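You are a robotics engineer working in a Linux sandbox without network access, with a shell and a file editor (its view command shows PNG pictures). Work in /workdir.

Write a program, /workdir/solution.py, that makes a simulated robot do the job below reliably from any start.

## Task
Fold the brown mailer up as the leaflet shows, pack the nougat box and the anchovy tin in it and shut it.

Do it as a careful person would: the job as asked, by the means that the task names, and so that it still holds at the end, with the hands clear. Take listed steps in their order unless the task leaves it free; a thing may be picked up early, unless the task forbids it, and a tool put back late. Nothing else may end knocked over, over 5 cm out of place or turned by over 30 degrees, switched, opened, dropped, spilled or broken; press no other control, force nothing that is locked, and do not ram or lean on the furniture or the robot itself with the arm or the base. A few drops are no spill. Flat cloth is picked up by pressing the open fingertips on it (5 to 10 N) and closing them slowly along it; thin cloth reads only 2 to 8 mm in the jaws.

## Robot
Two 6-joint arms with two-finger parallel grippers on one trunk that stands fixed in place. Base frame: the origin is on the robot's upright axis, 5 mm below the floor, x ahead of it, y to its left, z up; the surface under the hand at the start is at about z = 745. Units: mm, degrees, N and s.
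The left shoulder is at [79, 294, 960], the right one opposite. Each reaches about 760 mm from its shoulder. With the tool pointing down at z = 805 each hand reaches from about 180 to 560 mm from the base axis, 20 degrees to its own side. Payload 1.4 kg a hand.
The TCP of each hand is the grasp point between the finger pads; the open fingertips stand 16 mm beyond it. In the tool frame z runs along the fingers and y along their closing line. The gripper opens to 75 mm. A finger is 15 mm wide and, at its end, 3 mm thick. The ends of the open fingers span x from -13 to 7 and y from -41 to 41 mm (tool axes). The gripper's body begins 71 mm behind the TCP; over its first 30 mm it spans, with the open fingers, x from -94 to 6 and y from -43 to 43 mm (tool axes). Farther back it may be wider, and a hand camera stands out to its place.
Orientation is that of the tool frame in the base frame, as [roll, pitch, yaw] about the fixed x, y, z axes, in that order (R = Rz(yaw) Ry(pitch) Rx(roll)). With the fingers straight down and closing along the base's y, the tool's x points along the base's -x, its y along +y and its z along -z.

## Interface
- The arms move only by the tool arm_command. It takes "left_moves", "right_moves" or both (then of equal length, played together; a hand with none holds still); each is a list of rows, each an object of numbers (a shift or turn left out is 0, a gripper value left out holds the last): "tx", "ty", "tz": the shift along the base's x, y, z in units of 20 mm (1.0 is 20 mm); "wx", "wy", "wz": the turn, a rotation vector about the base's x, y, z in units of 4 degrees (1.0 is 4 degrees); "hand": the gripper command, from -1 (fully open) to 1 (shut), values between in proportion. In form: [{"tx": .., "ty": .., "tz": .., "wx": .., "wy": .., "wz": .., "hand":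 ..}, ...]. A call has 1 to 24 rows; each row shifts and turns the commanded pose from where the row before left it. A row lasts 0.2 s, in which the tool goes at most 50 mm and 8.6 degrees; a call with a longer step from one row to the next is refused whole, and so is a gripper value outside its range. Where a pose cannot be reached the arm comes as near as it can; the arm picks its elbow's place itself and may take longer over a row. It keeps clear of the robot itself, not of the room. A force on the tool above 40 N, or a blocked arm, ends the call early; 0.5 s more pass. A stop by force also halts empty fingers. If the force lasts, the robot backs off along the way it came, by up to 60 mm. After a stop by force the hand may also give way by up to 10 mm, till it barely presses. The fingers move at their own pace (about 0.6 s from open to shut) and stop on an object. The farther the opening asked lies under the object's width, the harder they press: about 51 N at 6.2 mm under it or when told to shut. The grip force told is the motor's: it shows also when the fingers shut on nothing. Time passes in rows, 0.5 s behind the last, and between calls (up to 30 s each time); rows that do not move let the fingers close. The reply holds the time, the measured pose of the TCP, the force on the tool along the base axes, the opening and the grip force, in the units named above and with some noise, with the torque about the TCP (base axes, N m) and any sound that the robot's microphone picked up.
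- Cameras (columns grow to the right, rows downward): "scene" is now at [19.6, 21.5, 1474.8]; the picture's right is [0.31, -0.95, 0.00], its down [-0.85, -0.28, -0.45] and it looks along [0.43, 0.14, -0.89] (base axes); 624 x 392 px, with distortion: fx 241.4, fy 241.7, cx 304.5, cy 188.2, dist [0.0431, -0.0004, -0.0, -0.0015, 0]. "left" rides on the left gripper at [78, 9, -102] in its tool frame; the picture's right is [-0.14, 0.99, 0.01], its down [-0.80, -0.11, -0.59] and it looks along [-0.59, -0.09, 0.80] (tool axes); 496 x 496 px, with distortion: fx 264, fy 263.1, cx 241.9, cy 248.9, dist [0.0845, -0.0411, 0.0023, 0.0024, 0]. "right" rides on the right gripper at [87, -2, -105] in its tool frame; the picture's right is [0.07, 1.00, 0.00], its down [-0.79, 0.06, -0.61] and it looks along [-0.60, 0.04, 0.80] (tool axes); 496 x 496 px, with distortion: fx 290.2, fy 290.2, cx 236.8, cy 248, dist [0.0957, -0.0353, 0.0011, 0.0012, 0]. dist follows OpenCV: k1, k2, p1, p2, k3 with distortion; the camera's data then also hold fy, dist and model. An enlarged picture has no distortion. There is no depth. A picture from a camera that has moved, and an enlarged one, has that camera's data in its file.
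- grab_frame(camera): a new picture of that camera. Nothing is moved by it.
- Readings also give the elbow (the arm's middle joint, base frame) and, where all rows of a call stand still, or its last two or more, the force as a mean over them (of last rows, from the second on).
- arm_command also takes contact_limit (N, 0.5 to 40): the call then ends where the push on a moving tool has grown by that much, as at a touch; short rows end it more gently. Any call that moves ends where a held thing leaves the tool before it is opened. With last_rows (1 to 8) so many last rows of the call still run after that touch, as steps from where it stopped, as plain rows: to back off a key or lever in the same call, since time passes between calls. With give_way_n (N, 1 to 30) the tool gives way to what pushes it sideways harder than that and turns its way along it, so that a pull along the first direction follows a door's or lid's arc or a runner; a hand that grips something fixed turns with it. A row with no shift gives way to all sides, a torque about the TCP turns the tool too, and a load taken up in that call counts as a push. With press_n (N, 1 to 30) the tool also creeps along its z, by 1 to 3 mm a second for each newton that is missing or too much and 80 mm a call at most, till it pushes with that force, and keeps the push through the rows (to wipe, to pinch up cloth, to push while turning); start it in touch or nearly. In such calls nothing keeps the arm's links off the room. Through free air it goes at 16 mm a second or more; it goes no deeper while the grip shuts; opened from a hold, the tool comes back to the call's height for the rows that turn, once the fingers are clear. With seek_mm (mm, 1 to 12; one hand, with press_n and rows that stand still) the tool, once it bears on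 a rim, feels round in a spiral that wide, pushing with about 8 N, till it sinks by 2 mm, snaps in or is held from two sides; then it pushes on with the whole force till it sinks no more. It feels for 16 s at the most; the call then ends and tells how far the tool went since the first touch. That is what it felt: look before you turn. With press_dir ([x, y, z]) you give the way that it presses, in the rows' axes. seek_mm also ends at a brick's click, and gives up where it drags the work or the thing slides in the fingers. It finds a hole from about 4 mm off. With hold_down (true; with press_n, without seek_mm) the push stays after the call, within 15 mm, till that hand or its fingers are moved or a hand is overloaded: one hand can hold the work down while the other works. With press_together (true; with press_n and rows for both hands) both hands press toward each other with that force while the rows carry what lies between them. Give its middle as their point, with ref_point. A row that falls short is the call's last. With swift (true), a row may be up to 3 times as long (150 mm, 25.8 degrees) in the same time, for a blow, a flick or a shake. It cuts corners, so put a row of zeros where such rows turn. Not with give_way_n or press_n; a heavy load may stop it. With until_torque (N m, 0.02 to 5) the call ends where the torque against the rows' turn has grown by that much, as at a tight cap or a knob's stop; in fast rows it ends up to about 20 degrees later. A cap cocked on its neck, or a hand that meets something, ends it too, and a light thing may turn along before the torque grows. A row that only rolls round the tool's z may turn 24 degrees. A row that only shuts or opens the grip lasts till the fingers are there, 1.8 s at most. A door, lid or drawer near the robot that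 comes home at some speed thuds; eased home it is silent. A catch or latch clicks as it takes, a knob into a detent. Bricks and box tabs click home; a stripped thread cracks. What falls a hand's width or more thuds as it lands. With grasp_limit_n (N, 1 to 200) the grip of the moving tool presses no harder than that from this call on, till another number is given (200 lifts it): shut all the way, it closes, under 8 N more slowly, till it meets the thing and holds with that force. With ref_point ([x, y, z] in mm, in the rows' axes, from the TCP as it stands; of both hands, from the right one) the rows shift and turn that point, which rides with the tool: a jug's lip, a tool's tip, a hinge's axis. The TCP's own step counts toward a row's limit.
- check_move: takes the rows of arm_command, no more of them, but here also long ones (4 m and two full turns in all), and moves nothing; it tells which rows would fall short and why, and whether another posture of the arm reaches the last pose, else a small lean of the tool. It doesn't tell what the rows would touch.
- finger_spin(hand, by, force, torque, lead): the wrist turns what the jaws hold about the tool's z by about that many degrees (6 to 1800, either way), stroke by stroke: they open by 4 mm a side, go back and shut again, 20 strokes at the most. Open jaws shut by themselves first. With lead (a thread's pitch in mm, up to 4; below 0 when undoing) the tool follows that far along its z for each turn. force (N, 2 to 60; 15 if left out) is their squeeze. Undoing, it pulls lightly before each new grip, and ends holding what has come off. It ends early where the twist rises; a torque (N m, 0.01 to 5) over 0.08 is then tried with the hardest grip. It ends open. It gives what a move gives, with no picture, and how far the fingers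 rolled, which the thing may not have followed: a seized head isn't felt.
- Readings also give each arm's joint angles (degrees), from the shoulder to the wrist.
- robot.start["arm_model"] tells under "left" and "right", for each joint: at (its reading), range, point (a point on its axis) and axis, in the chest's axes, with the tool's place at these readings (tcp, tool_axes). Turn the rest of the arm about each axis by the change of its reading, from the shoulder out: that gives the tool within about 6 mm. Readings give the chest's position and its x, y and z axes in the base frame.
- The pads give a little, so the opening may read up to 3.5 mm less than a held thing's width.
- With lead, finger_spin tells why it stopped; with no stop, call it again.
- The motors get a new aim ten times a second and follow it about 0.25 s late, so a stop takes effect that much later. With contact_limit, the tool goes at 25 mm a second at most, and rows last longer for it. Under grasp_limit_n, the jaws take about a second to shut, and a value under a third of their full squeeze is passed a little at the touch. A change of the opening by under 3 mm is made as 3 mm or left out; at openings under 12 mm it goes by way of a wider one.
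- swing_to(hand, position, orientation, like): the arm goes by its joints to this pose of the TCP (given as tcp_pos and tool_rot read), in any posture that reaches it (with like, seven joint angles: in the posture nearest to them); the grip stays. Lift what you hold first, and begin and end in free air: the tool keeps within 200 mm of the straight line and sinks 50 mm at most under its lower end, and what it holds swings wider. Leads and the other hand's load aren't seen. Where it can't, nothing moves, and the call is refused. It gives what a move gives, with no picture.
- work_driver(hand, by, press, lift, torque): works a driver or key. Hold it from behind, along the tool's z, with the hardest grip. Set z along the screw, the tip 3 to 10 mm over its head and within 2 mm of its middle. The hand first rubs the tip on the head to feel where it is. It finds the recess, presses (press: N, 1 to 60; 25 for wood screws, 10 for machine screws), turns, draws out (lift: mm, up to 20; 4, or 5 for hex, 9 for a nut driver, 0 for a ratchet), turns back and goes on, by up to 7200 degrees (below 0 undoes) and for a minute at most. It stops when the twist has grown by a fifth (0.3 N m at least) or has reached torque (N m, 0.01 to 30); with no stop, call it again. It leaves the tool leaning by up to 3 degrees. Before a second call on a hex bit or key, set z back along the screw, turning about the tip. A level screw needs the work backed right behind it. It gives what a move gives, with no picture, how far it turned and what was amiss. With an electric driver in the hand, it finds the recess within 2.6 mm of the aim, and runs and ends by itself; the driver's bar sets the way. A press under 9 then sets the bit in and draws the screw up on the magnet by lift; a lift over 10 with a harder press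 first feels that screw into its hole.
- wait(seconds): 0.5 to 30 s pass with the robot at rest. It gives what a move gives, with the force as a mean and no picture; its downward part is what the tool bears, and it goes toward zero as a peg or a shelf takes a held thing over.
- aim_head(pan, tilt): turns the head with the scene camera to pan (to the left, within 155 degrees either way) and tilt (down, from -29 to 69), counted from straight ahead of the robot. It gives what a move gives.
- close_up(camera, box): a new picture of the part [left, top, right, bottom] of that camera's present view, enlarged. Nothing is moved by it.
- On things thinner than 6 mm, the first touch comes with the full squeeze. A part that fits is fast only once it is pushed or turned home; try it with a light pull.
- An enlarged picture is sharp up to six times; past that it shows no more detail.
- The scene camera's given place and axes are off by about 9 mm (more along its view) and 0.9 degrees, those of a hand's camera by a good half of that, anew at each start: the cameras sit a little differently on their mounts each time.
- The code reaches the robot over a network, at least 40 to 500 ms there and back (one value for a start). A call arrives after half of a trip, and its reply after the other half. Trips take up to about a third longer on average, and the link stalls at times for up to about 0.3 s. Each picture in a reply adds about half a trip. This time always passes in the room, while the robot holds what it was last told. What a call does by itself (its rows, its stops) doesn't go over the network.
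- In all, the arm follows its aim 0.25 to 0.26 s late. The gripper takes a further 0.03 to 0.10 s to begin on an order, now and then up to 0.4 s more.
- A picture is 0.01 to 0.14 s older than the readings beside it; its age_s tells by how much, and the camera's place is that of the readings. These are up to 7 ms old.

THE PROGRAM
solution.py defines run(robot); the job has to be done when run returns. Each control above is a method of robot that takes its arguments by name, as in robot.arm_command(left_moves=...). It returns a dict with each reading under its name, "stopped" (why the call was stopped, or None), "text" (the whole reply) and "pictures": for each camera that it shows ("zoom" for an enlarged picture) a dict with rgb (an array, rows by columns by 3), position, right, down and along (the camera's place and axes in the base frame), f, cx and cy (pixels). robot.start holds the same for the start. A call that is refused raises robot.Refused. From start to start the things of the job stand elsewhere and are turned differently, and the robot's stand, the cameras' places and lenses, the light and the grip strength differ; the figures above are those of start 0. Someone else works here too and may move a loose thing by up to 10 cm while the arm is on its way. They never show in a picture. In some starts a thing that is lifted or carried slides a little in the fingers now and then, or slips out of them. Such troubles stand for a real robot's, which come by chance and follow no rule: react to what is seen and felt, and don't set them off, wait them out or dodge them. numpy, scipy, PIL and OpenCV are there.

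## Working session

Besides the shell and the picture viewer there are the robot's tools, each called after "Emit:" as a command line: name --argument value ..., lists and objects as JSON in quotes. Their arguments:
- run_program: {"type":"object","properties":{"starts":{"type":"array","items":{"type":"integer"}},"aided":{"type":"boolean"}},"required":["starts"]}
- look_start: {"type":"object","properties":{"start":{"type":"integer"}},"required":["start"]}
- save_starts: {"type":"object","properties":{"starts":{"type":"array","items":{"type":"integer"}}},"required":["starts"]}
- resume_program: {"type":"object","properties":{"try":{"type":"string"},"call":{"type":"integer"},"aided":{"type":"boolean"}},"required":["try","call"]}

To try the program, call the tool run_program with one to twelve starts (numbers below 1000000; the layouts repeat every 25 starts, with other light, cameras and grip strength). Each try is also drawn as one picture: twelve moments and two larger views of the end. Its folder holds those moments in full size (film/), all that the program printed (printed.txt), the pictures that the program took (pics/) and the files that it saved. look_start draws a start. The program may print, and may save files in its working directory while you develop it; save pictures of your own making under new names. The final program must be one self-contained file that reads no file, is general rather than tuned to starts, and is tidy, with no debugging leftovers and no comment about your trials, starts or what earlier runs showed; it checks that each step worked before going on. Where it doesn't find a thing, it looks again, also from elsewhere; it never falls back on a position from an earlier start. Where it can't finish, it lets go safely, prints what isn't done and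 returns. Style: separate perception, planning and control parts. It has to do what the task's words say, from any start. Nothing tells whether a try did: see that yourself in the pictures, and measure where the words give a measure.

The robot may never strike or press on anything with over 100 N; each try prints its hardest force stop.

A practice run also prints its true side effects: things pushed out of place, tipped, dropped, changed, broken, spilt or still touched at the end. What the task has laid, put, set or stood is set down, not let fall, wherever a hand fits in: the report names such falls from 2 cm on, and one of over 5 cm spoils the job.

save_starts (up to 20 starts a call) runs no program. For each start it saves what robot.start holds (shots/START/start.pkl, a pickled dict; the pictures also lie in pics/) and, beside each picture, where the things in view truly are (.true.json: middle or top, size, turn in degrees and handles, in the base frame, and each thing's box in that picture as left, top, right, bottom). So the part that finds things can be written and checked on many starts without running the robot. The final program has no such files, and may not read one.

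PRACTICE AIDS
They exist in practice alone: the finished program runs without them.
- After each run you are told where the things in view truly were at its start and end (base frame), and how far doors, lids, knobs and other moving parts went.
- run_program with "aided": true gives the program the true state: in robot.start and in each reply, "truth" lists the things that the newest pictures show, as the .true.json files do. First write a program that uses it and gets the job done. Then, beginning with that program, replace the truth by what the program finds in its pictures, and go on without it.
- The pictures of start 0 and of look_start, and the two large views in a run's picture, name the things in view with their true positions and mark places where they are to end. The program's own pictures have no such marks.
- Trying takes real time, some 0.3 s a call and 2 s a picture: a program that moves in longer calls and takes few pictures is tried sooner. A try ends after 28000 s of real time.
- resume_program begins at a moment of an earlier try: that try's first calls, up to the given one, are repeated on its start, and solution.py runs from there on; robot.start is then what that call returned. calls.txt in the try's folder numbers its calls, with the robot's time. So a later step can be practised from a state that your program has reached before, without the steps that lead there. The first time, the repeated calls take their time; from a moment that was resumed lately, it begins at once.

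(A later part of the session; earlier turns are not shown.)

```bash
                self.hands.rest()
            except Trouble as trouble:
                reason = str(trouble)
                self.hands.trace(f"TROUBLE {trouble}\n")
                self.hands.withdraw()
            self.look()
        if not done():
            raise Trouble(reason)

    # --- Looking

    def look(self):
        before, expected = self.mailer, self.hands.mailer
        moved = [name for name in CREASES if abs(expected.angles[name] - before.angles[name]) > 8 and name not in self.locked]
        for margin in (25, 110):
            picture = CardPicture(self.eyes.zoom(np.vstack(before.outlines() + expected.outlines()), margin), expected, self.table)
            seen, support = track(picture, (expected, before), moved, self.locked)
            self.seen(seen, support, picture)
            if support > 0.7:
                self.mailer = self.hands.mailer = seen
                return
        raise Trouble("the mailer cannot be made out")

    def angle(self, *creases):
        return sum(self.mailer.angles[name] for name in creases)

    def stands_at(self, station, distance, turn):
        return np.linalg.norm(self.mailer.centre - station.centre) < distance and abs(wrap(self.mailer.yaw - station.yaw)) < turn

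    def search(self, find, what):
        """Looks for something straight ahead, and failing that with the head turned."""
        found = find(self.eyes.whole())
        for pan, tilt in ((30, 55), (-25, 55), (5, 50)):
            if found is None:
                self.eyes.aim(pan, tilt)
                found = find(self.eyes.whole())
                self.eyes.aim()
                self.eyes.whole()
        if found is None:
            raise Trouble(f"the {what} is not to be seen")
        return found

    def find_packet(self, name):
        def find(view):
            rough = find_packet(view, name, self.table.grid.centre, (700, 1400), 2.5, self.table)
            return rough and find_packet(self.eyes.zoom(rough.rim, 50), name, rough.foot, (260, 260), 1.5)

        self.hands.stand_aside()
        self.packets[name] = self.search(find, name)

    def find_blank(self):
        def find(view):
            rough = find_blank(view, 742)
            return rough and self.eyes.level_on(rough)

        self.hands.stand_aside()
        self.mailer = self.hands.mailer = self.search(find, "mailer")

    # --- Getting ready

    def calibrate_arm(self, arm):
        sightings = []
        for way in viewpoints(arm.hand, self.mailer):
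            arm.move(replace(arm.aloft(way, self.mailer.centre[2] + 70), speed=40, by_joints=True))
            sightings.append(self.eyes.sighting(arm))
            if len(sightings) == 3:
                arm.model, _ = calibrate(arm.model, sightings, self.mailer)
        self.hands.rest(arm)
        self.hands.stand_aside()
        for _ in range(2):
            arm.model, misfits = calibrate(arm.model, sightings, self.mailer)
        self.hands.trace(f"cal {arm.hand} {misfits} {arm.model.offsets} {arm.model.shift}\n")
        return np.sum(misfits < 3) >= 8

    def get_bearings(self):
        self.eyes.aim()
        waiting = list(self.body.arms.values())
        for arm in waiting * 2:
            with suppress(Trouble):
                if arm in waiting:
                    self.body.swing(arm, vec(215, 400 * SIDE[arm.hand], 960))
                    waiting.remove(arm)
        self.find_blank()
        for arm in self.body.arms.values():
            for _ in range(3):
                blank = self.mailer
                calibrated = self.calibrate_arm(arm)
                self.look()
                if calibrated and self.stands_at(blank, 3, 1):
                    break
            else:
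                raise Trouble(f"the {arm.hand} hand's pictures do not agree")
        shift = np.mean([arm.model.shift for arm in self.body.arms.values()], axis=0)
        for arm in self.body.arms.values():
            arm.model.shift -= shift
        self.eyes.mount[:3] -= shift @ self.eyes.frame.R
        self.mailer.centre -= shift

    def make_room(self):
        halves = [vec(490, y, self.mailer.centre[2]) + rectangle(620, 620) for y in (-300, 340)]
        self.table = Table([self.eyes.zoom(half) for half in halves], self.mailer)
        for name in WARES:
            self.find_packet(name)
        self.table.clear_of(self.packets.values())
        self.stations = choose_stations(self.table, self.mailer)
        self.hands.trace(f"stations {[s.centre for s in self.stations]}\n")
        room = workspace(self.table, self.mailer, self.stations)
        for name in WARES:
            self.achieve(lambda: self.table.lookup(room, self.packets[name].rim).min() > 5, lambda: self.park(name, room))

    def park(self, name, room):
        packet, others = self.packets[name], [other for other in self.packets.values() if other.name != name]
        for place in parking_places(self.table, room, packet, others):
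            if self.choose_grasp(packet, place)[0] > min(5, self.choose_grasp(packet, packet)[0] - 3):
                return self.carry(name, place)
        raise Trouble(f"there is no place for the {name}")

    def lay_straight(self):
        station = self.stations[0]

        def drag():
            far = not self.stands_at(station, 45, 360)
            self.hands.drag(replace(station, yaw=self.mailer.yaw + (0 if far else np.clip(wrap(station.yaw - self.mailer.yaw), -55, 55))))

        self.achieve(lambda: self.stands_at(station, 15, 6), drag, 10)

    # --- The goods

    def choose_grasp(self, start, end):
        return choose_grasp([arm.model for arm in self.body.arms.values()], self.table, start, end)

    def hover_over(self, name, place):
        """Brings a hand over a packet, which its camera then places exactly. Gives the grasp for it."""
        for _ in range(4):
            packet = self.packets[name]
            worth, grasp = self.choose_grasp(packet, place)
            if worth == -np.inf:
                raise Trouble(f"the {name} is out of reach")
            arm = self.body.arms[grasp.hand]
            self.hands.rest(self.body.arms[OTHER[grasp.hand]])
            arm.move(*self.hands.travel(arm, grasp.way(packet, 0, width=75).above(45), 200))
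            seen = find_packet(self.eyes.from_hand(arm), name, packet.foot, (260, 260), 1.5)
            self.saw(packet, seen, grasp, worth)
            if seen and np.linalg.norm(seen.foot - packet.foot) < 15 and abs(wrap(seen.yaw - packet.yaw, 180)) < 8:
                self.packets[name] = seen
                return grasp
            self.hands.rest()
            self.find_packet(name)
        raise Trouble(f"the {name} does not stay where it is seen")

    def carry(self, name, place, height=45):
        grasp = self.hover_over(name, place)
        arm, end = self.body.arms[grasp.hand], grasp.way(place, 1)
        self.hands.pick(arm, grasp.way(self.packets[name], 0))
        arm.move(*[replace(way, speed=18) for way in self.hands.travel(arm, end, height)[:2]], Way(rows=2))
        self.hands.note("carried", arm, 1)
        self.hands.put(arm, end)
        seen = find_packet(self.eyes.from_hand(arm), name, place.foot, (260, 260), 1.5)
        self.saw(place, seen)
        if seen is None:
            raise Trouble(f"the {name} is not where it was put")
        self.packets[name] = seen

    def pack(self, name, height):
        def place():
            return Packet(name, self.mailer.at(0, 0, CARD / 2 + height), self.mailer.yaw)

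        def packed():
            offset = abs((self.packets[name].foot - place().foot) @ self.mailer.axes)
            return np.all(offset < (73 - WARES[name].size[0] / 2, 12, 1))

        self.achieve(packed, lambda: self.carry(name, place(), 205), 4)

    # --- The mailer

    def move_to(self, station, lean=0):
        self.achieve(lambda: self.stands_at(station, 15, 6), lambda: self.hands.shift(station, lean))

    def raise_front_wall(self):
        hands = self.hands
        self.achieve(lambda: self.angle("front wall") > 8, lambda: hands.pry_up(hands.left, "front wall", 15, 35), 4)
        self.achieve(lambda: self.angle("front wall") > 78, hands.push_front_wall)

    def raise_back_wall(self):
        hands = self.hands

        def operation():
            if self.angle("back wall", "lid", "tuck") < 15 and self.angle("back wall") < 35:
                hands.pry_up(hands.left, "tuck", 26)
            else:
                hands.raise_back_wall()

        self.achieve(lambda: self.angle("back wall") > 76, operation, 6)

    def fold_ears(self):
        def open_ears(side):
            return [end for end in ("front", "back") if self.angle(f"{side} {end} ear") < 72]

        self.move_to(self.stations[1], 4)
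        for side in SIDE:
            self.achieve(lambda: not open_ears(side), lambda: self.hands.fold_ears(side, open_ears(side)))

    def roll_in(self, side):
        def operation():
            for end in ("back", "front"):
                self.achieve(lambda: 84.5 < self.angle(f"{end} wall") < 90.5, lambda: self.hands.set_wall(self.body.arms[side], end))
            self.hands.roll_side(side)

        self.achieve(lambda: self.angle(f"{side} outer wall") > 80 and self.angle(f"{side} wall top", f"{side} inner wall") > 150, operation)

    def seat_tabs(self):
        for side in SIDE:
            clicks = []
            self.achieve(lambda: sum(clicks) > 0, lambda: clicks.append(self.hands.seat_tabs(side)))
            self.hands.expect(on_side(side, ROLLED))
            self.locked |= set(on_side(side, ROLLED))

    def fold_wings(self):
        for side in SIDE:
            self.achieve(lambda: self.angle(f"{side} lid wing") > 83, lambda: self.hands.fold_wing(side))

    def fold_tuck(self):
        self.move_to(self.stations[2])
        self.achieve(lambda: self.angle("tuck") > 55, self.hands.fold_tuck)

    def shut(self):
        self.achieve(lambda: self.angle("back wall", "lid") > 175, self.hands.shut, 1)


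def run(robot):
    job = Job(robot)
    steps = job.steps()
    for index, (_, step) in enumerate(steps):
        try:
            step()
        except Trouble as trouble:
            print(f"Stopped: {trouble}. Not done: {'; '.join(name for name, _ in steps[index:])}.")
            return
    print("The mailer is folded, packed and shut.")
E
cp dev/harness.py dev/harness_old.py
cat > dev/harness.py <<'E'


import pickle, sys, time, traceback, zlib
np.set_printoptions(precision=1, suppress=True, linewidth=220)
PICS=True; UPTO=99; RESUME=None
class Tap:
    """logs all calls"""
    def __init__(s,robot): s.r=robot; s.start=robot.start; s.Refused=robot.Refused; s.log=[]; s.truth={}; s.last=robot.start; s.tag=None; s.dry=hasattr(type(robot),'put'); s.step=0; s.shown={}
    def __getattr__(s,n):
        def f(**k):
            r=getattr(s.r,n)(**k); e={a:b for a,b in r.items() if a!='pictures'}; e['call']=n; e['kw']=k; e['step']=s.step
            if 'left_tcp_pos' in r: s.last=r
            if n in('grab_frame','close_up'):
                s.truth={t['name'].replace('brown mailer ','').replace(' flap',''):t for t in r.get('truth',[]) or []}
                p=dict(r['pictures']['zoom' if n=='close_up' else k['camera']]); p['cam']=k['camera']; p['tag']=f"{len(s.log)+1}{k['camera'][0]}_{s.tag or ''}"; e['pic']=p; e['state']={a:b for a,b in s.last.items() if a not in('pictures','text','truth')}
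            if n=='arm_command':
                odd=[l for l in r['text'].split('\n') if l and not l.startswith(('time_s','left_','right_','chest','head','left joints','right joints','stops so far'))]
                if odd: print('NOTE',len(s.log)+1,str(odd)[:230],[f.name for f in traceback.extract_stack() if f.name not in('f','call','move','follow','<lambda>')][-2:])
            s.log.append(e); return r
        return f
def short(k): return ''.join(w[0] for w in k.split())
def tidy(s): print(' '.join(s.replace('[ ','[').replace('[ ','[').split()))
def note(self,tag,arm=None,pics=0):
    t=self.body.robot; s=f'. {tag} #{len(t.log)+1} t{t.last["time_s"]:.0f}'
    h,g=arm.here,arm.goal; s+=f' {arm.hand[0]} e{(h.p-g.p).round().astype(int)} F{arm.load[:3].round().astype(int)} w{arm.opening}'
    if pics and PICS:
        T={}
        for c in [arm.hand] if pics==1 else SIDE: t.tag=tag; t.grab_frame(camera=c); T.update(t.truth)
        t.tag=None; m=T.get('brown mailer')
        if m: s+=' | %d %d %d'%(*m['centre'][:2],m['yaw'])+(f" tilt{m['tilt']}" if m['tilt'] else '')
        new={k:v['now'] for k,v in sorted(T.items()) if 'now' in v and abs(v['now']-t.shown.get(k,0))>=1.5}; t.shown.update(new)
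        s+=' '+' '.join(f"{short(k)}={v:.0f}" for k,v in new.items())
    tidy(s)
Hands.note=note
Hands.trace=lambda s,x: print(x,end='' if x.endswith('\n') else ' ') if x.endswith('\n') else None
def seen(j,M,q,pic):
    t=j.body.robot; T=t.truth; t.log[-1]['fit']=dict(vars(M)); t.log[-1]['mount']=j.eyes.mount.copy(); t.log[-1]['guesses']=(dict(vars(j.hands.mailer)),dict(vars(j.mailer)),set(j.locked)); t.log[-1]['pic']['tag']+='look'
    s=f'LOOK #{len(t.log)} t{t.last["time_s"]:.0f} q{q:.2f} {M.centre[0]:.0f} {M.centre[1]:.0f} {M.yaw:.0f}'; m=T.get('brown mailer')
    if m: s+=' (%+.0f %+.0f %+.0f %+.0f)'%(*(M.centre-m['centre']),wrap(M.yaw-m['yaw']))+(f" tilt{m['tilt']}" if m['tilt'] else '')
    for n in CREASES:
        off=n in T and abs(M.angles[n]-T[n]['now'])
        if abs(M.angles[n]-j.mailer.angles[n])>(1 if n in('front wall','back wall') else 4) or off>8 and n not in j.locked: s+=f' {short(n)}={M.angles[n]:.0f}'+(f"({T[n]['now']:.0f})" if off>1.5 else '')
    tidy(s)
def saw(j,a,b,grasp=None,worth=0):
    t=j.body.robot; m=t.truth.get(a.name); t.log[-1]['pic']['tag']+='saw'
    tidy(f"SAW #{len(t.log)} {a.name[:3]} {a.foot} {a.yaw:.0f} -> {b and ((b.foot-a.foot)[:2].round(1).tolist(),round(wrap(b.yaw-a.yaw,180)))} c{find_packet.contrast:.2f} true {m and (m['centre'],m['yaw'],m['tilt'])} "+(f"{grasp.hand} p{grasp.pitch} {np.round(grasp.yaws)} w{worth:.0f}" if grasp else ''))
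Job.seen=seen; Job.saw=saw
def plain(o):
    if type(o).__name__ in('ArmModel','Mailer','Packet','Table','Grid','View'): return ('@',type(o).__name__,plain(vars(o)))
    if isinstance(o,dict): return {k:plain(v) for k,v in o.items()}
    if isinstance(o,(list,tuple)): return [plain(v) for v in o]
    return o.copy() if isinstance(o,(np.ndarray,set)) else o
def revive(o):
    if isinstance(o,tuple): c=globals()[o[1]]; x=c.__new__(c); x.__dict__.update(revive(o[2])); return x
    if isinstance(o,dict): return {k:revive(v) for k,v in o.items()}
    return [revive(v) for v in o] if isinstance(o,list) else o
def parts(j): return dict(job=j,eyes=j.eyes,hands=j.hands,**j.body.arms)
def snapshot(j):
    if j.eyes.frame: j.eyes.frame.rgb=np.zeros(j.eyes.frame.rgb.shape,'u1')
    return zlib.compress(pickle.dumps({n:plain({k:v for k,v in vars(o).items() if k not in('body','eyes','hands','left','right')}) for n,o in parts(j).items()}))
def go(j):
    t=j.body.robot; first=0
    if RESUME:
        first,blob=RESUME
        for n,d in pickle.loads(zlib.decompress(blob)).items(): vars(parts(j)[n]).update(revive(d))
    for i,(name,step) in list(enumerate(j.steps()))[first:UPTO]:
        if t.log: t.wait(seconds=.5); t.log[-1]['job']=(i,snapshot(j))
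        t.step=i; print(f'== {i} {name} #{len(t.log)} t{t.last["time_s"]:.0f} cpu{time.process_time():.0f}',flush=True); step()
    t.wait(seconds=.5); t.log[-1]['job']=(i+1,snapshot(j)); print('DONE')
def run(robot):
    so=sys.stdout; sys.stdout=open('out.txt','w'); t=Tap(robot)
    try: go(Job(t))
    except Exception: print("EXC",repr(sys.exc_info()[1]),[f"{f.name}:{f.lineno}" for f in traceback.extract_tb(sys.exc_info()[2])[2:]])
    finally:
        sys.stdout.close(); sys.stdout=so
        for e in t.log:
            if 'pic' in e: e['pic']['rgb']=cv2.imencode('.jpg',np.asarray(e['pic']['rgb']),[cv2.IMWRITE_JPEG_QUALITY,96 if 'fit' in e or e['step']<2 or 'saw' in e['pic']['tag'] else 75,cv2.IMWRITE_JPEG_SAMPLING_FACTOR,cv2.IMWRITE_JPEG_SAMPLING_FACTOR_444])[1]
        pickle.dump(t.log,open('log.pkl','wb'))
E
cat > dev/b.sh <<'E'
#!/bin/bash
# dev/b.sh 'settings' [run start step]
cd /workdir; cat src/*.py dev/harness.py > solution.py; echo "$1" >> solution.py
if [ -n "$2" ]; then python3 - $2 $3 $4 <<'P'
import sys,glob,pickle
d=f'runs/{sys.argv[1]}_start{sys.argv[2]}'; L=pickle.load(open(d+'/log.pkl','rb')); i,e=[(i,e) for i,e in enumerate(L) if e.get('job',(-1,))[0]==int(sys.argv[3])][-1]
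last=int(open(d+'/calls.txt').read().strip().split('\n')[-1].split()[0])
open('solution.py','a').write(f"RESUME={e['job']!r}\n"); print('resume',d[5:],i+1+last-len(L))
P
fi
python3 -m pyflakes solution.py 2>/dev/null | grep -v "redefinition\|multiple"; python3 -c "import solution"
E
python3 - <<'P'
s=open('/workdir/dev/lib.py').read()
s=s.replace("def logs(r): return {int(d.split('start')[-1]):pickle.load(open(d+'/log.pkl','rb')) for d in sorted(glob.glob(f'/workdir/runs/{r}*'))}","""def load(d):
    L=pickle.load(open(d+'/log.pkl','rb'))
    for e in L:
        if 'pic' in e and e['pic']['rgb'].ndim<3: e['pic']['rgb']=cv2.imdecode(e['pic']['rgb'],1)
    return L
def logs(r): return {int(d.split('start')[-1]):load(d) for d in sorted(glob.glob(f'/workdir/runs/{r}*'))}
def log(r,s): return load(f'/workdir/runs/{int(r):03d}_start{s}')
def revive(o):
    if isinstance(o,tuple): c=globals()[o[1]]; x=c.__new__(c); x.__dict__.update(revive(o[2])); return x
    if isinstance(o,dict): return {k:revive(v) for k,v in o.items()}
    return [revive(v) for v in o] if isinstance(o,list) else o
def state(L,k=-1):
    import zlib
    return revive(pickle.loads(zlib.decompress([e for e in L if 'job' in e][k]['job'][1])))""")
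open('/workdir/dev/lib.py','w').write(s)
P
cat > dev/v.py <<'E'
# python3 dev/v.py run starts regex cols scale
exec(open('/workdir/dev/lib.py').read()); import re
ims=[];lab=[]
for s in sys.argv[2].split(','):
    for e in log(sys.argv[1],s):
        if 'pic' in e and re.search(sys.argv[3],f"{e['step']}:"+e['pic']['tag']):
            im=e['pic']['rgb']
            if 'fit' in e and len(sys.argv)>6: M=Mailer(**e['fit']); im=draw(CardPicture(View.of(e['pic']).remounted(e['mount']),M),M)
            ims.append(im if e['pic']['cam']=='scene' else im[::-1,::-1][108:]); lab.append(s+' '+e['pic']['tag'])
mont(ims,int(sys.argv[4]),labels=lab,scale=float(sys.argv[5]))
E
cat > dev/t4.py <<'P'
exec(open('dev/lib.py').read())
ims=[]; models=[ArmModel(h) for h in SIDE]
print([ArmModel(h).joints(vec(290, 420 * SIDE[h], 1110), tilted(h, 0, 60, 25)) for h in SIDE])
for s,L in logs('056').items():
    T=truth(L); P=pics(L); v=View.of(P['scene']['pic']); G=true_mailer(T); t0=time.time()
    z=View.of(P['blank']['pic']); mt=z.mount_of(locate_camera(z,G)[0]); tb=Table([View.of(P[k]['pic']).remounted(mt) for k in('tr','tl')],G)
    K={n:Packet(n,vec(*T[n]['centre'][:2],tb.height),T[n]['yaw']) for n in WARES}; tb.clear_of(K.values()); S=choose_stations(tb,G); room=workspace(tb,G,S); o=f"{s} {[x.centre[:2].astype(int).tolist() for x in S]}"
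    im=tb.grid.picture(v.remounted(mt)); im[tb.distance<0]=im[tb.distance<0]*.6+(90,0,0); im[abs(room)<6]=(0,255,0)
    for n in WARES:
        p=K[n]; w0=choose_grasp(models,tb,p,p)[0]; o+=f' | {w0:.0f}'
        if tb.lookup(room,p.rim).min()<5:
            for k,place in enumerate(parking_places(tb,room,p,[x for x in K.values() if x.name!=n])):
                if choose_grasp(models,tb,p,place)[0]>min(5,w0-3): K[n]=place; im[tb.grid.mask([place.rim])]=(255,255,0); o+=f' #{k} {place.foot[:2]} room {tb.lookup(room,place.rim).min():.0f}'; break
            else: o+=' NONE'
        w,g=choose_grasp(models,tb,K[n],Packet(n,S[2].centre+18*Z,0)); o+=f' pack {w:.0f} {g.hand} {g.pitch}'
    print(o,'%.1f'%(time.time()-t0)); ims.append(np.uint8(im).transpose(1,0,2)[::-1,::-1].copy())
mont(ims,4,scale=1.3)
P
python3 dev/t4.py
```

```text
[array([ 56.4, -30.8, 110.6,  56.4, -46.2, -12. ]), array([-56.4, -30.8, 110.6,  56.4,  46.2,  12. ])]
26 [[415, 80], [415, 40], [410, 10]] | 12 #0 [500. 545.] room 35 pack 12 left 15 | 13 #0 [ 530. -310.] room 35 pack 13 right 15 1.1
27 [[415, 150], [435, 50], [430, 10]] | 13 #0 [575. 515.] room 44 pack 12 left 22 | 13 #0 [ 485. -295.] room 42 pack 13 right 15 1.1
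28 [[405, 80], [410, 0], [405, 10]] | 13 #0 [620. 350.] room 35 pack 12 left 22 | 13 pack 13 right 15 1.0
29 [[365, 150], [410, 50], [405, 10]] | 13 #0 [530. 500.] room 37 pack 13 left 15 | 13 #0 [ 380. -325.] room 41 pack 12 right 15 1.0
30 [[455, 80], [435, 0], [425, 10]] | 12 #478 [650. 350.] room 26 pack 11 left 29 | 13 pack 13 right 15 4.3
31 [[345, 150], [410, 40], [405, 10]] | 13 #0 [455. 545.] room 36 pack 13 left 15 | 13 #0 [ 380. -295.] room 42 pack 13 right 15 1.1
32 [[405, 80], [410, 0], [405, 10]] | 12 #7 [650. 335.] room 36 pack 11 left 29 | 12 pack 12 right 15 1.1
35 [[375, 110], [410, 50], [405, 10]] | 13 #0 [500. 545.] room 42 pack 12 left 8 | 13 #0 [ 470. -295.] room 42 pack 13 right 15 1.0
37 [[405, 80], [410, 0], [405, 10]] | 13 #0 [530. 440.] room 38 pack 12 left 15 | 13 pack 13 right 15 1.0
38 [[425, 80], [410, 30], [405, 10]] | 12 pack 12 right 15 | 13 #0 [575. 380.] room 36 pack 13 left 15 1.0
40 [[405, 80], [410, 0], [405, 10]] | 13 #0 [560. 380.] room 39 pack 13 left 15 | 13 pack 13 right 15 1.0
43 [[465, 80], [455, 40], [450, 10]] | 13 pack 13 left 15 | 13 #0 [ 455. -295.] room 42 pack 13 right 15 1.0
```

View /workdir/dev/m.png

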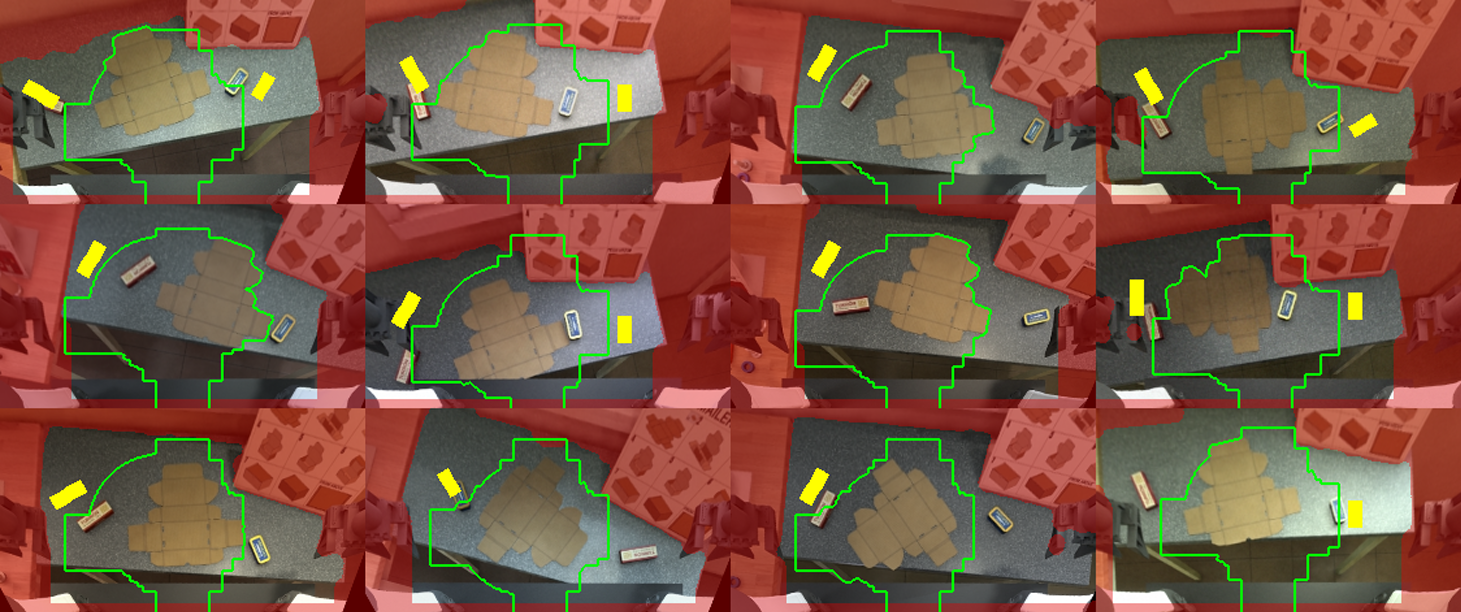

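```bash
cd /workdir && ls -la . src dev && wc -l src/*.py && cat dev/b.sh && cat src/a_geometry.py
```

```text
.:
total 72
drwxr-xr-x  8 agent agent  4096 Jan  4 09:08 .
drwxr-xr-x 22 root  root   4096 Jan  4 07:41 ..
drwxr-xr-x  3 agent agent  4096 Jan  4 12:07 dev
drwxr-xr-x  2 agent agent  4096 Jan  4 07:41 pics
drwxr-xr-x 70 agent agent  4096 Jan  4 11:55 runs
drwxr-xr-x 27 agent agent  4096 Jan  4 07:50 shots
-rw-r--r--  1 agent agent 39959 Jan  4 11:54 solution.py
drwxr-xr-x  2 agent agent  4096 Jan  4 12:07 src
drwxr-xr-x  3 agent agent  4096 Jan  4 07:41 start0

dev:
total 14736
drwxr-xr-x 3 agent agent    4096 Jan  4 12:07 .
drwxr-xr-x 8 agent agent    4096 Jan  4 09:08 ..
-rw-r--r-- 1 agent agent 4134310 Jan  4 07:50 all0.png
-rw-r--r-- 1 agent agent 4144698 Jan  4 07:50 all1.png
-rw-r--r-- 1 agent agent     582 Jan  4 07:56 an1.py
-rw-r--r-- 1 agent agent    1364 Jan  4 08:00 an2.py
-rw-r--r-- 1 agent agent    1154 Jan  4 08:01 an3.py
-rw-r--r-- 1 agent agent    2248 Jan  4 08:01 an4.py
-rw-r--r-- 1 agent agent     878 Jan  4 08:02 an5.py
-rw-r--r-- 1 agent agent     439 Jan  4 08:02 an6.py
-rw-r--r-- 1 agent agent     930 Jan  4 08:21 an7.py
-rw-r--r-- 1 agent agent    2088 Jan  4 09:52 an8.py
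-rwxr-xr-x 1 agent agent     650 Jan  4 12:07 b.sh
-rw-r--r-- 1 agent agent    5421 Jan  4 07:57 base0.py
-rw-r--r-- 1 agent agent 1043448 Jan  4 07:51 blank.png
-rw-r--r-- 1 agent agent 2082271 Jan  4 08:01 cal.pkl
-rw-r--r-- 1 agent agent     402 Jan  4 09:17 calls.py
-rw-r--r-- 1 agent agent    4083 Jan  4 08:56 ctl0.py
-rw-r--r-- 1 agent agent    1376 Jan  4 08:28 dry.py
-rw-r--r-- 1 agent agent    2657 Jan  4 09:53 dry2.py
drwxr-xr-x 2 agent agent    4096 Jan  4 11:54 exp
-rw-r--r-- 1 agent agent    3290 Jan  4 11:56 feas.py
-rw-r--r-- 1 agent agent    3151 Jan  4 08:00 flat0.py
-rw-r--r-- 1 agent agent     936 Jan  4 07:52 geo.py
-rw-r--r-- 1 agent agent    5708 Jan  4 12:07 harness.py
-rw-r--r-- 1 agent agent    4602 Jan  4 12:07 harness_old.py
-rw-r--r-- 1 agent agent     656 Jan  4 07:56 kin0.py
-rw-r--r-- 1 agent agent 2355019 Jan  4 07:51 leaf.png
-rw-r--r-- 1 agent agent    1900 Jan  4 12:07 lib.py
-rw-r--r-- 1 agent agent 1171379 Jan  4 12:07 m.png
-rw-r--r-- 1 agent agent    1149 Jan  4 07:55 mont.py
-rw-r--r-- 1 agent agent    1113 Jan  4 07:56 rect.py
-rw-r--r-- 1 agent agent     681 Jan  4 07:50 summ.py
-rw-r--r-- 1 agent agent    1024 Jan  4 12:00 t1.py
-rw-r--r-- 1 agent agent    1236 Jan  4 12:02 t2.py
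-rw-r--r-- 1 agent agent    1331 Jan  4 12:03 t3.py
-rw-r--r-- 1 agent agent    1457 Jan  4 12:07 t4.py
-rw-r--r-- 1 agent agent     707 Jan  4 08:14 top.py
-rw-r--r-- 1 agent agent    1196 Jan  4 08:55 top2.py
-rw-r--r-- 1 agent agent     605 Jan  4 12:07 v.py

src:
total 100
drwxr-xr-x 2 agent agent  4096 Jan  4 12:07 .
drwxr-xr-x 8 agent agent  4096 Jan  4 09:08 ..
-rw-r--r-- 1 agent agent 10120 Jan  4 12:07 a_geometry.py
-rw-r--r-- 1 agent agent 25215 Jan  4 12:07 b_perception.py
-rw-r--r-- 1 agent agent 10413 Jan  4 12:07 c_planning.py
-rw-r--r-- 1 agent agent  6737 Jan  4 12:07 d_control.py
-rw-r--r-- 1 agent agent 20084 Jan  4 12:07 e_hands.py
-rw-r--r-- 1 agent agent 12061 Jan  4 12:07 f_job.py
  285 src/a_geometry.py
  488 src/b_perception.py
  216 src/c_planning.py
  146 src/d_control.py
  376 src/e_hands.py
  276 src/f_job.py
 1787 total
#!/bin/bash
# dev/b.sh 'settings' [run start step]
cd /workdir; cat src/*.py dev/harness.py > solution.py; echo "$1" >> solution.py
if [ -n "$2" ]; then python3 - $2 $3 $4 <<'P'
import sys,glob,pickle
d=f'runs/{sys.argv[1]}_start{sys.argv[2]}'; L=pickle.load(open(d+'/log.pkl','rb')); i,e=[(i,e) for i,e in enumerate(L) if e.get('job',(-1,))[0]==int(sys.argv[3])][-1]
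last=int(open(d+'/calls.txt').read().strip().split('\n')[-1].split()[0])
open('solution.py','a').write(f"RESUME={e['job']!r}\n"); print('resume',d[5:],i+1+last-len(L))
P
fi
python3 -m pyflakes solution.py 2>/dev/null | grep -v "redefinition\|multiple"; python3 -c "import solution"
"""Folds the brown mailer, packs the nougat box and the anchovy tin in it and shuts it.

Lengths are in mm, angles in degrees, forces in N and torques in N m.
The parts are: geometry and models, perception, planning, control, and the job itself.
"""
from dataclasses import dataclass, field, replace

import cv2
import numpy as np
from scipy import ndimage
from scipy.optimize import least_squares
from scipy.spatial import cKDTree
from scipy.spatial.transform import Rotation

# ======================================================================================
# Geometry and models
# ======================================================================================

X, Y, Z = np.eye(3)
DOWN = np.diag([-1.0, 1.0, -1.0])
SIDE = {"left": 1, "right": -1}
OTHER = {"left": "right", "right": "left"}


def vec(*values):
    return np.array(values, float)


def unit(v):
    return np.asarray(v, float) / np.linalg.norm(v)


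def sin(angle):
    return np.sin(np.radians(angle))


def cos(angle):
    return np.cos(np.radians(angle))


def atan2(y, x):
    return np.degrees(np.arctan2(y, x))


def wrap(angle, period=360):
    return (angle + period / 2) % period - period / 2


def heading(angle):
    return vec(cos(angle), sin(angle), 0)


def rot(vector):
    """The rotation matrix of a rotation vector."""
    return cv2.Rodrigues(np.radians(np.asarray(vector, float)))[0]


def rotvec(matrix):
    return np.degrees(Rotation.from_matrix(matrix).as_rotvec())


def tool_frame(along, closing):
    """The tool's axes for fingers that point along one direction and close along another."""
    return np.column_stack([np.cross(closing, along), closing, along])


# --- The arm: yaw, shoulder, elbow, wrist pitch, wrist swing, roll.

JOINT_LOW = vec(-140, -88, 20, -88, -88, -118)
JOINT_HIGH = vec(140, 118, 175, 88, 88, 118)
JOINT_STIFFNESS = vec(80, 80, 80, 10, 10, 10)  # N m per radian
JOINT_FRICTION = vec(0.36, 1.2, 0.85, 0.65, 0.65, 0.53)  # how far a joint trails its command
JOINT_SAG = vec(0, 0.2, 0.2, 0, 0, 0)
FINGERTIP = vec(0, 0, 16)  # from the TCP, in tool axes


def shoulder(hand):
    return vec(60, 300 * SIDE[hand], 960)


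def arm_chain(hand, q):
    """The TCP's place and axes, and each joint's place and axis."""
    links = ((Z, 0, vec(20, 0, 0)), (Y, 0, vec(0, 0, 264)), (Y, -90, vec(245, 0, 60)),
             (Y, -90, vec(0, 0, -74)), (X, 0, vec(0, 0, 0)), (Z, 0, vec(-44, 0, -166.3)))
    p, R, joints = shoulder(hand), np.eye(3), []
    for angle, (axis, zero, link) in zip(q, links):
        joints.append((p, R @ axis))
        R = R @ rot(axis * (angle + zero))
        p = p + R @ link
    return p, R @ DOWN, joints


def forward(hand, q):
    return arm_chain(hand, q)[:2]


def inverse(hand, p, R):
    wrist = p - R @ vec(44, 0, 166.3) - shoulder(hand)
    yaw = atan2(wrist[1], wrist[0])
    back = rot(-yaw * Z)
    m = back @ R @ DOWN
    pitch, roll = atan2(m[0, 2], m[2, 2]), atan2(m[1, 0], m[1, 1])
    swing = atan2(-m[1, 2], np.hypot(m[1, 0], m[1, 1]))
    out, _, up = back @ wrist + rot(pitch * Y) @ vec(0, 0, 74) - vec(20, 0, 0)
    upper, fore = 264, np.hypot(245, 60)
    bend = np.degrees(np.arccos(np.clip((out**2 + up**2 - upper**2 - fore**2) / (2 * upper * fore), -1, 1)))
    lift = atan2(out, up) - atan2(fore * sin(bend), upper + fore * cos(bend))
    elbow = bend + atan2(60, 245)
    return vec(yaw, lift, elbow, pitch + 180 - lift - elbow, swing, roll)


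def jacobian(hand, q):
    """Its transpose turns a force and torque at the fingertips into joint torques."""
    p, R, joints = arm_chain(hand, q)
    tip = p + R @ FINGERTIP
    return np.array([np.r_[np.cross(axis, tip - at) / 1000, axis] for at, axis in joints]).T


def hand_bulges(hand, q):
    """The middles of balls, about 35 mm in radius, round the wrist's motor and the corners of the gripper's body."""
    p, R, joints = arm_chain(hand, q)
    wrist, swing_axis = joints[4]
    return np.vstack([wrist + 75 * swing_axis, p + vec((-65, -35, -70), (-65, 35, -70), (70, 0, -114)) @ R.T])


@dataclass
class ArmModel:
    """Where the fingertips truly are for given motor readings."""
    hand: str
    offsets: np.ndarray = field(default_factory=lambda: np.zeros(6))
    shift: np.ndarray = field(default_factory=lambda: np.zeros(3))
    flex: np.ndarray = field(default_factory=lambda: np.zeros(4))
    mount: np.ndarray = field(default_factory=lambda: np.zeros(6))  # of the hand's camera

    def joint_error(self, q):
        pitch = q[1] + q[2] + q[3]
        wrist = sin(pitch) * (74 + 90 * cos(q[4]))
        fore = 479 * sin(q[1] + q[2] - 13.8) + wrist
        weight = vec((792 * sin(q[1]) + fore) / 1000, fore / 500, wrist / 160, cos(pitch) * sin(q[4]))
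        return self.offsets + np.r_[0, self.flex * weight, 0]

    def pose(self, q):
        p, R = forward(self.hand, q + self.joint_error(q))
        return p + self.shift + R @ FINGERTIP, R

    def joints(self, p, R, margin=1.5):
        """The readings that put the fingertips there, or None if that is out of reach."""
        true = inverse(self.hand, p - self.shift - R @ FINGERTIP, R)
        q = true - self.offsets
        for _ in range(2):
            q = true - self.joint_error(q)
        within = np.all(q > JOINT_LOW + margin) and np.all(q < JOINT_HIGH - margin)
        return q if within and np.linalg.norm(self.pose(q)[0] - p) < 1 else None


# --- The mailer. In the flat blank x runs along the box and y toward the lid.

CARD = 3.0


@dataclass
class Panel:
    parent: str
    crease: np.ndarray  # a point on the crease that joins it to its parent
    outward: np.ndarray
    outline: np.ndarray

    def __post_init__(self):
        self.axis = np.cross(self.outward, Z)


def mailer_panels():
    def panel(parent, crease, outward, outline, mirror=(1, 1)):
        flip = vec(*mirror, 1)
        points = np.array([(x, y, 0.0) for x, y in outline]) * flip
        return Panel(parent, vec(*crease, 0) * flip, outward * flip, points[::mirror[0] * mirror[1]])

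    def both_x(half):
        return half + [(-x, y) for x, y in reversed(half) if x]

    def both_y(half):
        return half + [(x, -y) for x, y in reversed(half)]

    notch = [(11 * cos(a), 115 - 11 * sin(a)) for a in (0, 30, 60, 90)]
    corner = [(53.1 + 24 * cos(a), 250.3 + 24 * sin(a)) for a in (0, 22.5, 45, 67.5, 90)]
    ear = [(90, 57.2), (136, 57.2), (139, 61), (139, 97.3), (115, 111.1), (90, 113.2)]
    wing = [(81.7, 117.9), (89.7, 119.2), (96, 121.8), (107, 128.8), (116, 137.7), (124, 147.9),
            (133.2, 162), (133.2, 195.1), (81.7, 212.5)]
    inner = both_y([(161, -51), (219, -48.3), (219, -38.5), (221.7, -37.2), (221.7, -20), (219, -18.2)])
    panels = {
        "base": panel(None, (0, 0), Y, both_x([(93.2, -54), (93.2, 54)])),
        "front wall": panel("base", (0, 54), Y, both_x([(90, 54), (90, 115)] + notch), (1, -1)),
        "back wall": panel("base", (0, 54), Y, both_x([(90, 54), (90, 115)])),
        "lid": panel("back wall", (0, 115), Y, both_x([(81.7, 115), (81.7, 219.7)])),
        "tuck": panel("lid", (0, 219.7), Y, both_x([(77.1, 219.7)] + corner)),
    }
    for side in SIDE:
        mirror = (-SIDE[side], 1)
        panels.update({
            f"{side} front ear": panel("front wall", (90, 85), X, ear, (mirror[0], -1)),
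            f"{side} back ear": panel("back wall", (90, 85), X, ear, mirror),
            f"{side} outer wall": panel("base", (93.2, 0), X, both_y([(93.2, -55.3), (154.3, -55.3)]), mirror),
            f"{side} wall top": panel(f"{side} outer wall", (154.3, 0), X, both_y([(154.3, -51.2), (161, -51)]), mirror),
            f"{side} inner wall": panel(f"{side} wall top", (161, 0), X, inner, mirror),
            f"{side} lid wing": panel("lid", (81.7, 165), X, wing, mirror),
        })
    return panels


PANELS = mailer_panels()
CREASES = list(PANELS)[1:]


def carried_by(crease):
    """The panels that turn with a crease."""
    return [crease] + [name for child in CREASES if PANELS[child].parent == crease for name in carried_by(child)]


@dataclass
class Mailer:
    """The middle of the base panel, its turn on the table and the angle of every crease."""
    centre: np.ndarray
    yaw: float
    angles: dict = field(default_factory=lambda: dict.fromkeys(CREASES, 0.0))

    @property
    def axes(self):
        return rot(self.yaw * Z)

    def at(self, *point):
        return self.centre + self.axes @ point

    def folded(self, angles):
        return replace(self, angles={**self.angles, **angles})

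    def placements(self):
        """The turn and shift that take each panel from the flat blank to where it is."""
        placed = {"base": (self.axes, self.centre)}
        for name in CREASES:
            panel = PANELS[name]
            R, t = placed[panel.parent]
            turned = R @ rot(panel.axis * self.angles[name])
            placed[name] = turned, t + (R - turned) @ panel.crease
        return placed

    def placement(self, name):
        return self.placements()[name]

    def outlines(self, face=0):
        return [(PANELS[name].outline + face * CARD / 2 * Z) @ R.T + t for name, (R, t) in self.placements().items()]


# --- The goods

def rectangle(length, width):
    return np.array([(x * length / 2, y * width / 2, 0) for x, y in ((1, 1), (-1, 1), (-1, -1), (1, -1))])


@dataclass
class Ware:
    """A kind of packet, known by the coloured marks and the label on its top."""
    size: tuple
    label: tuple
    marks: list
    channels: tuple  # in the marks the first of these colours stands out against the second
    variation: float  # of its size


WARES = {"nougat box": Ware((135, 50, 17), (134, 36), [rectangle(135, 7) + y * Y for y in (-21.5, 21.5)], (0, 1), 0.02),
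         "anchovy tin": Ware((99, 46, 20), (81, 32), [rectangle(81, 32)], (2, 0), 0.12)}


@dataclass
class Packet:
    name: str
    foot: np.ndarray  # the middle of its underside
    yaw: float

    @property
    def rim(self):
        corners = self.foot + rectangle(*WARES[self.name].size[:2]) @ rot(self.yaw * Z).T
        return np.linspace(corners, np.roll(corners, -1, 0), 3, endpoint=False, axis=1).reshape(-1, 3)
```

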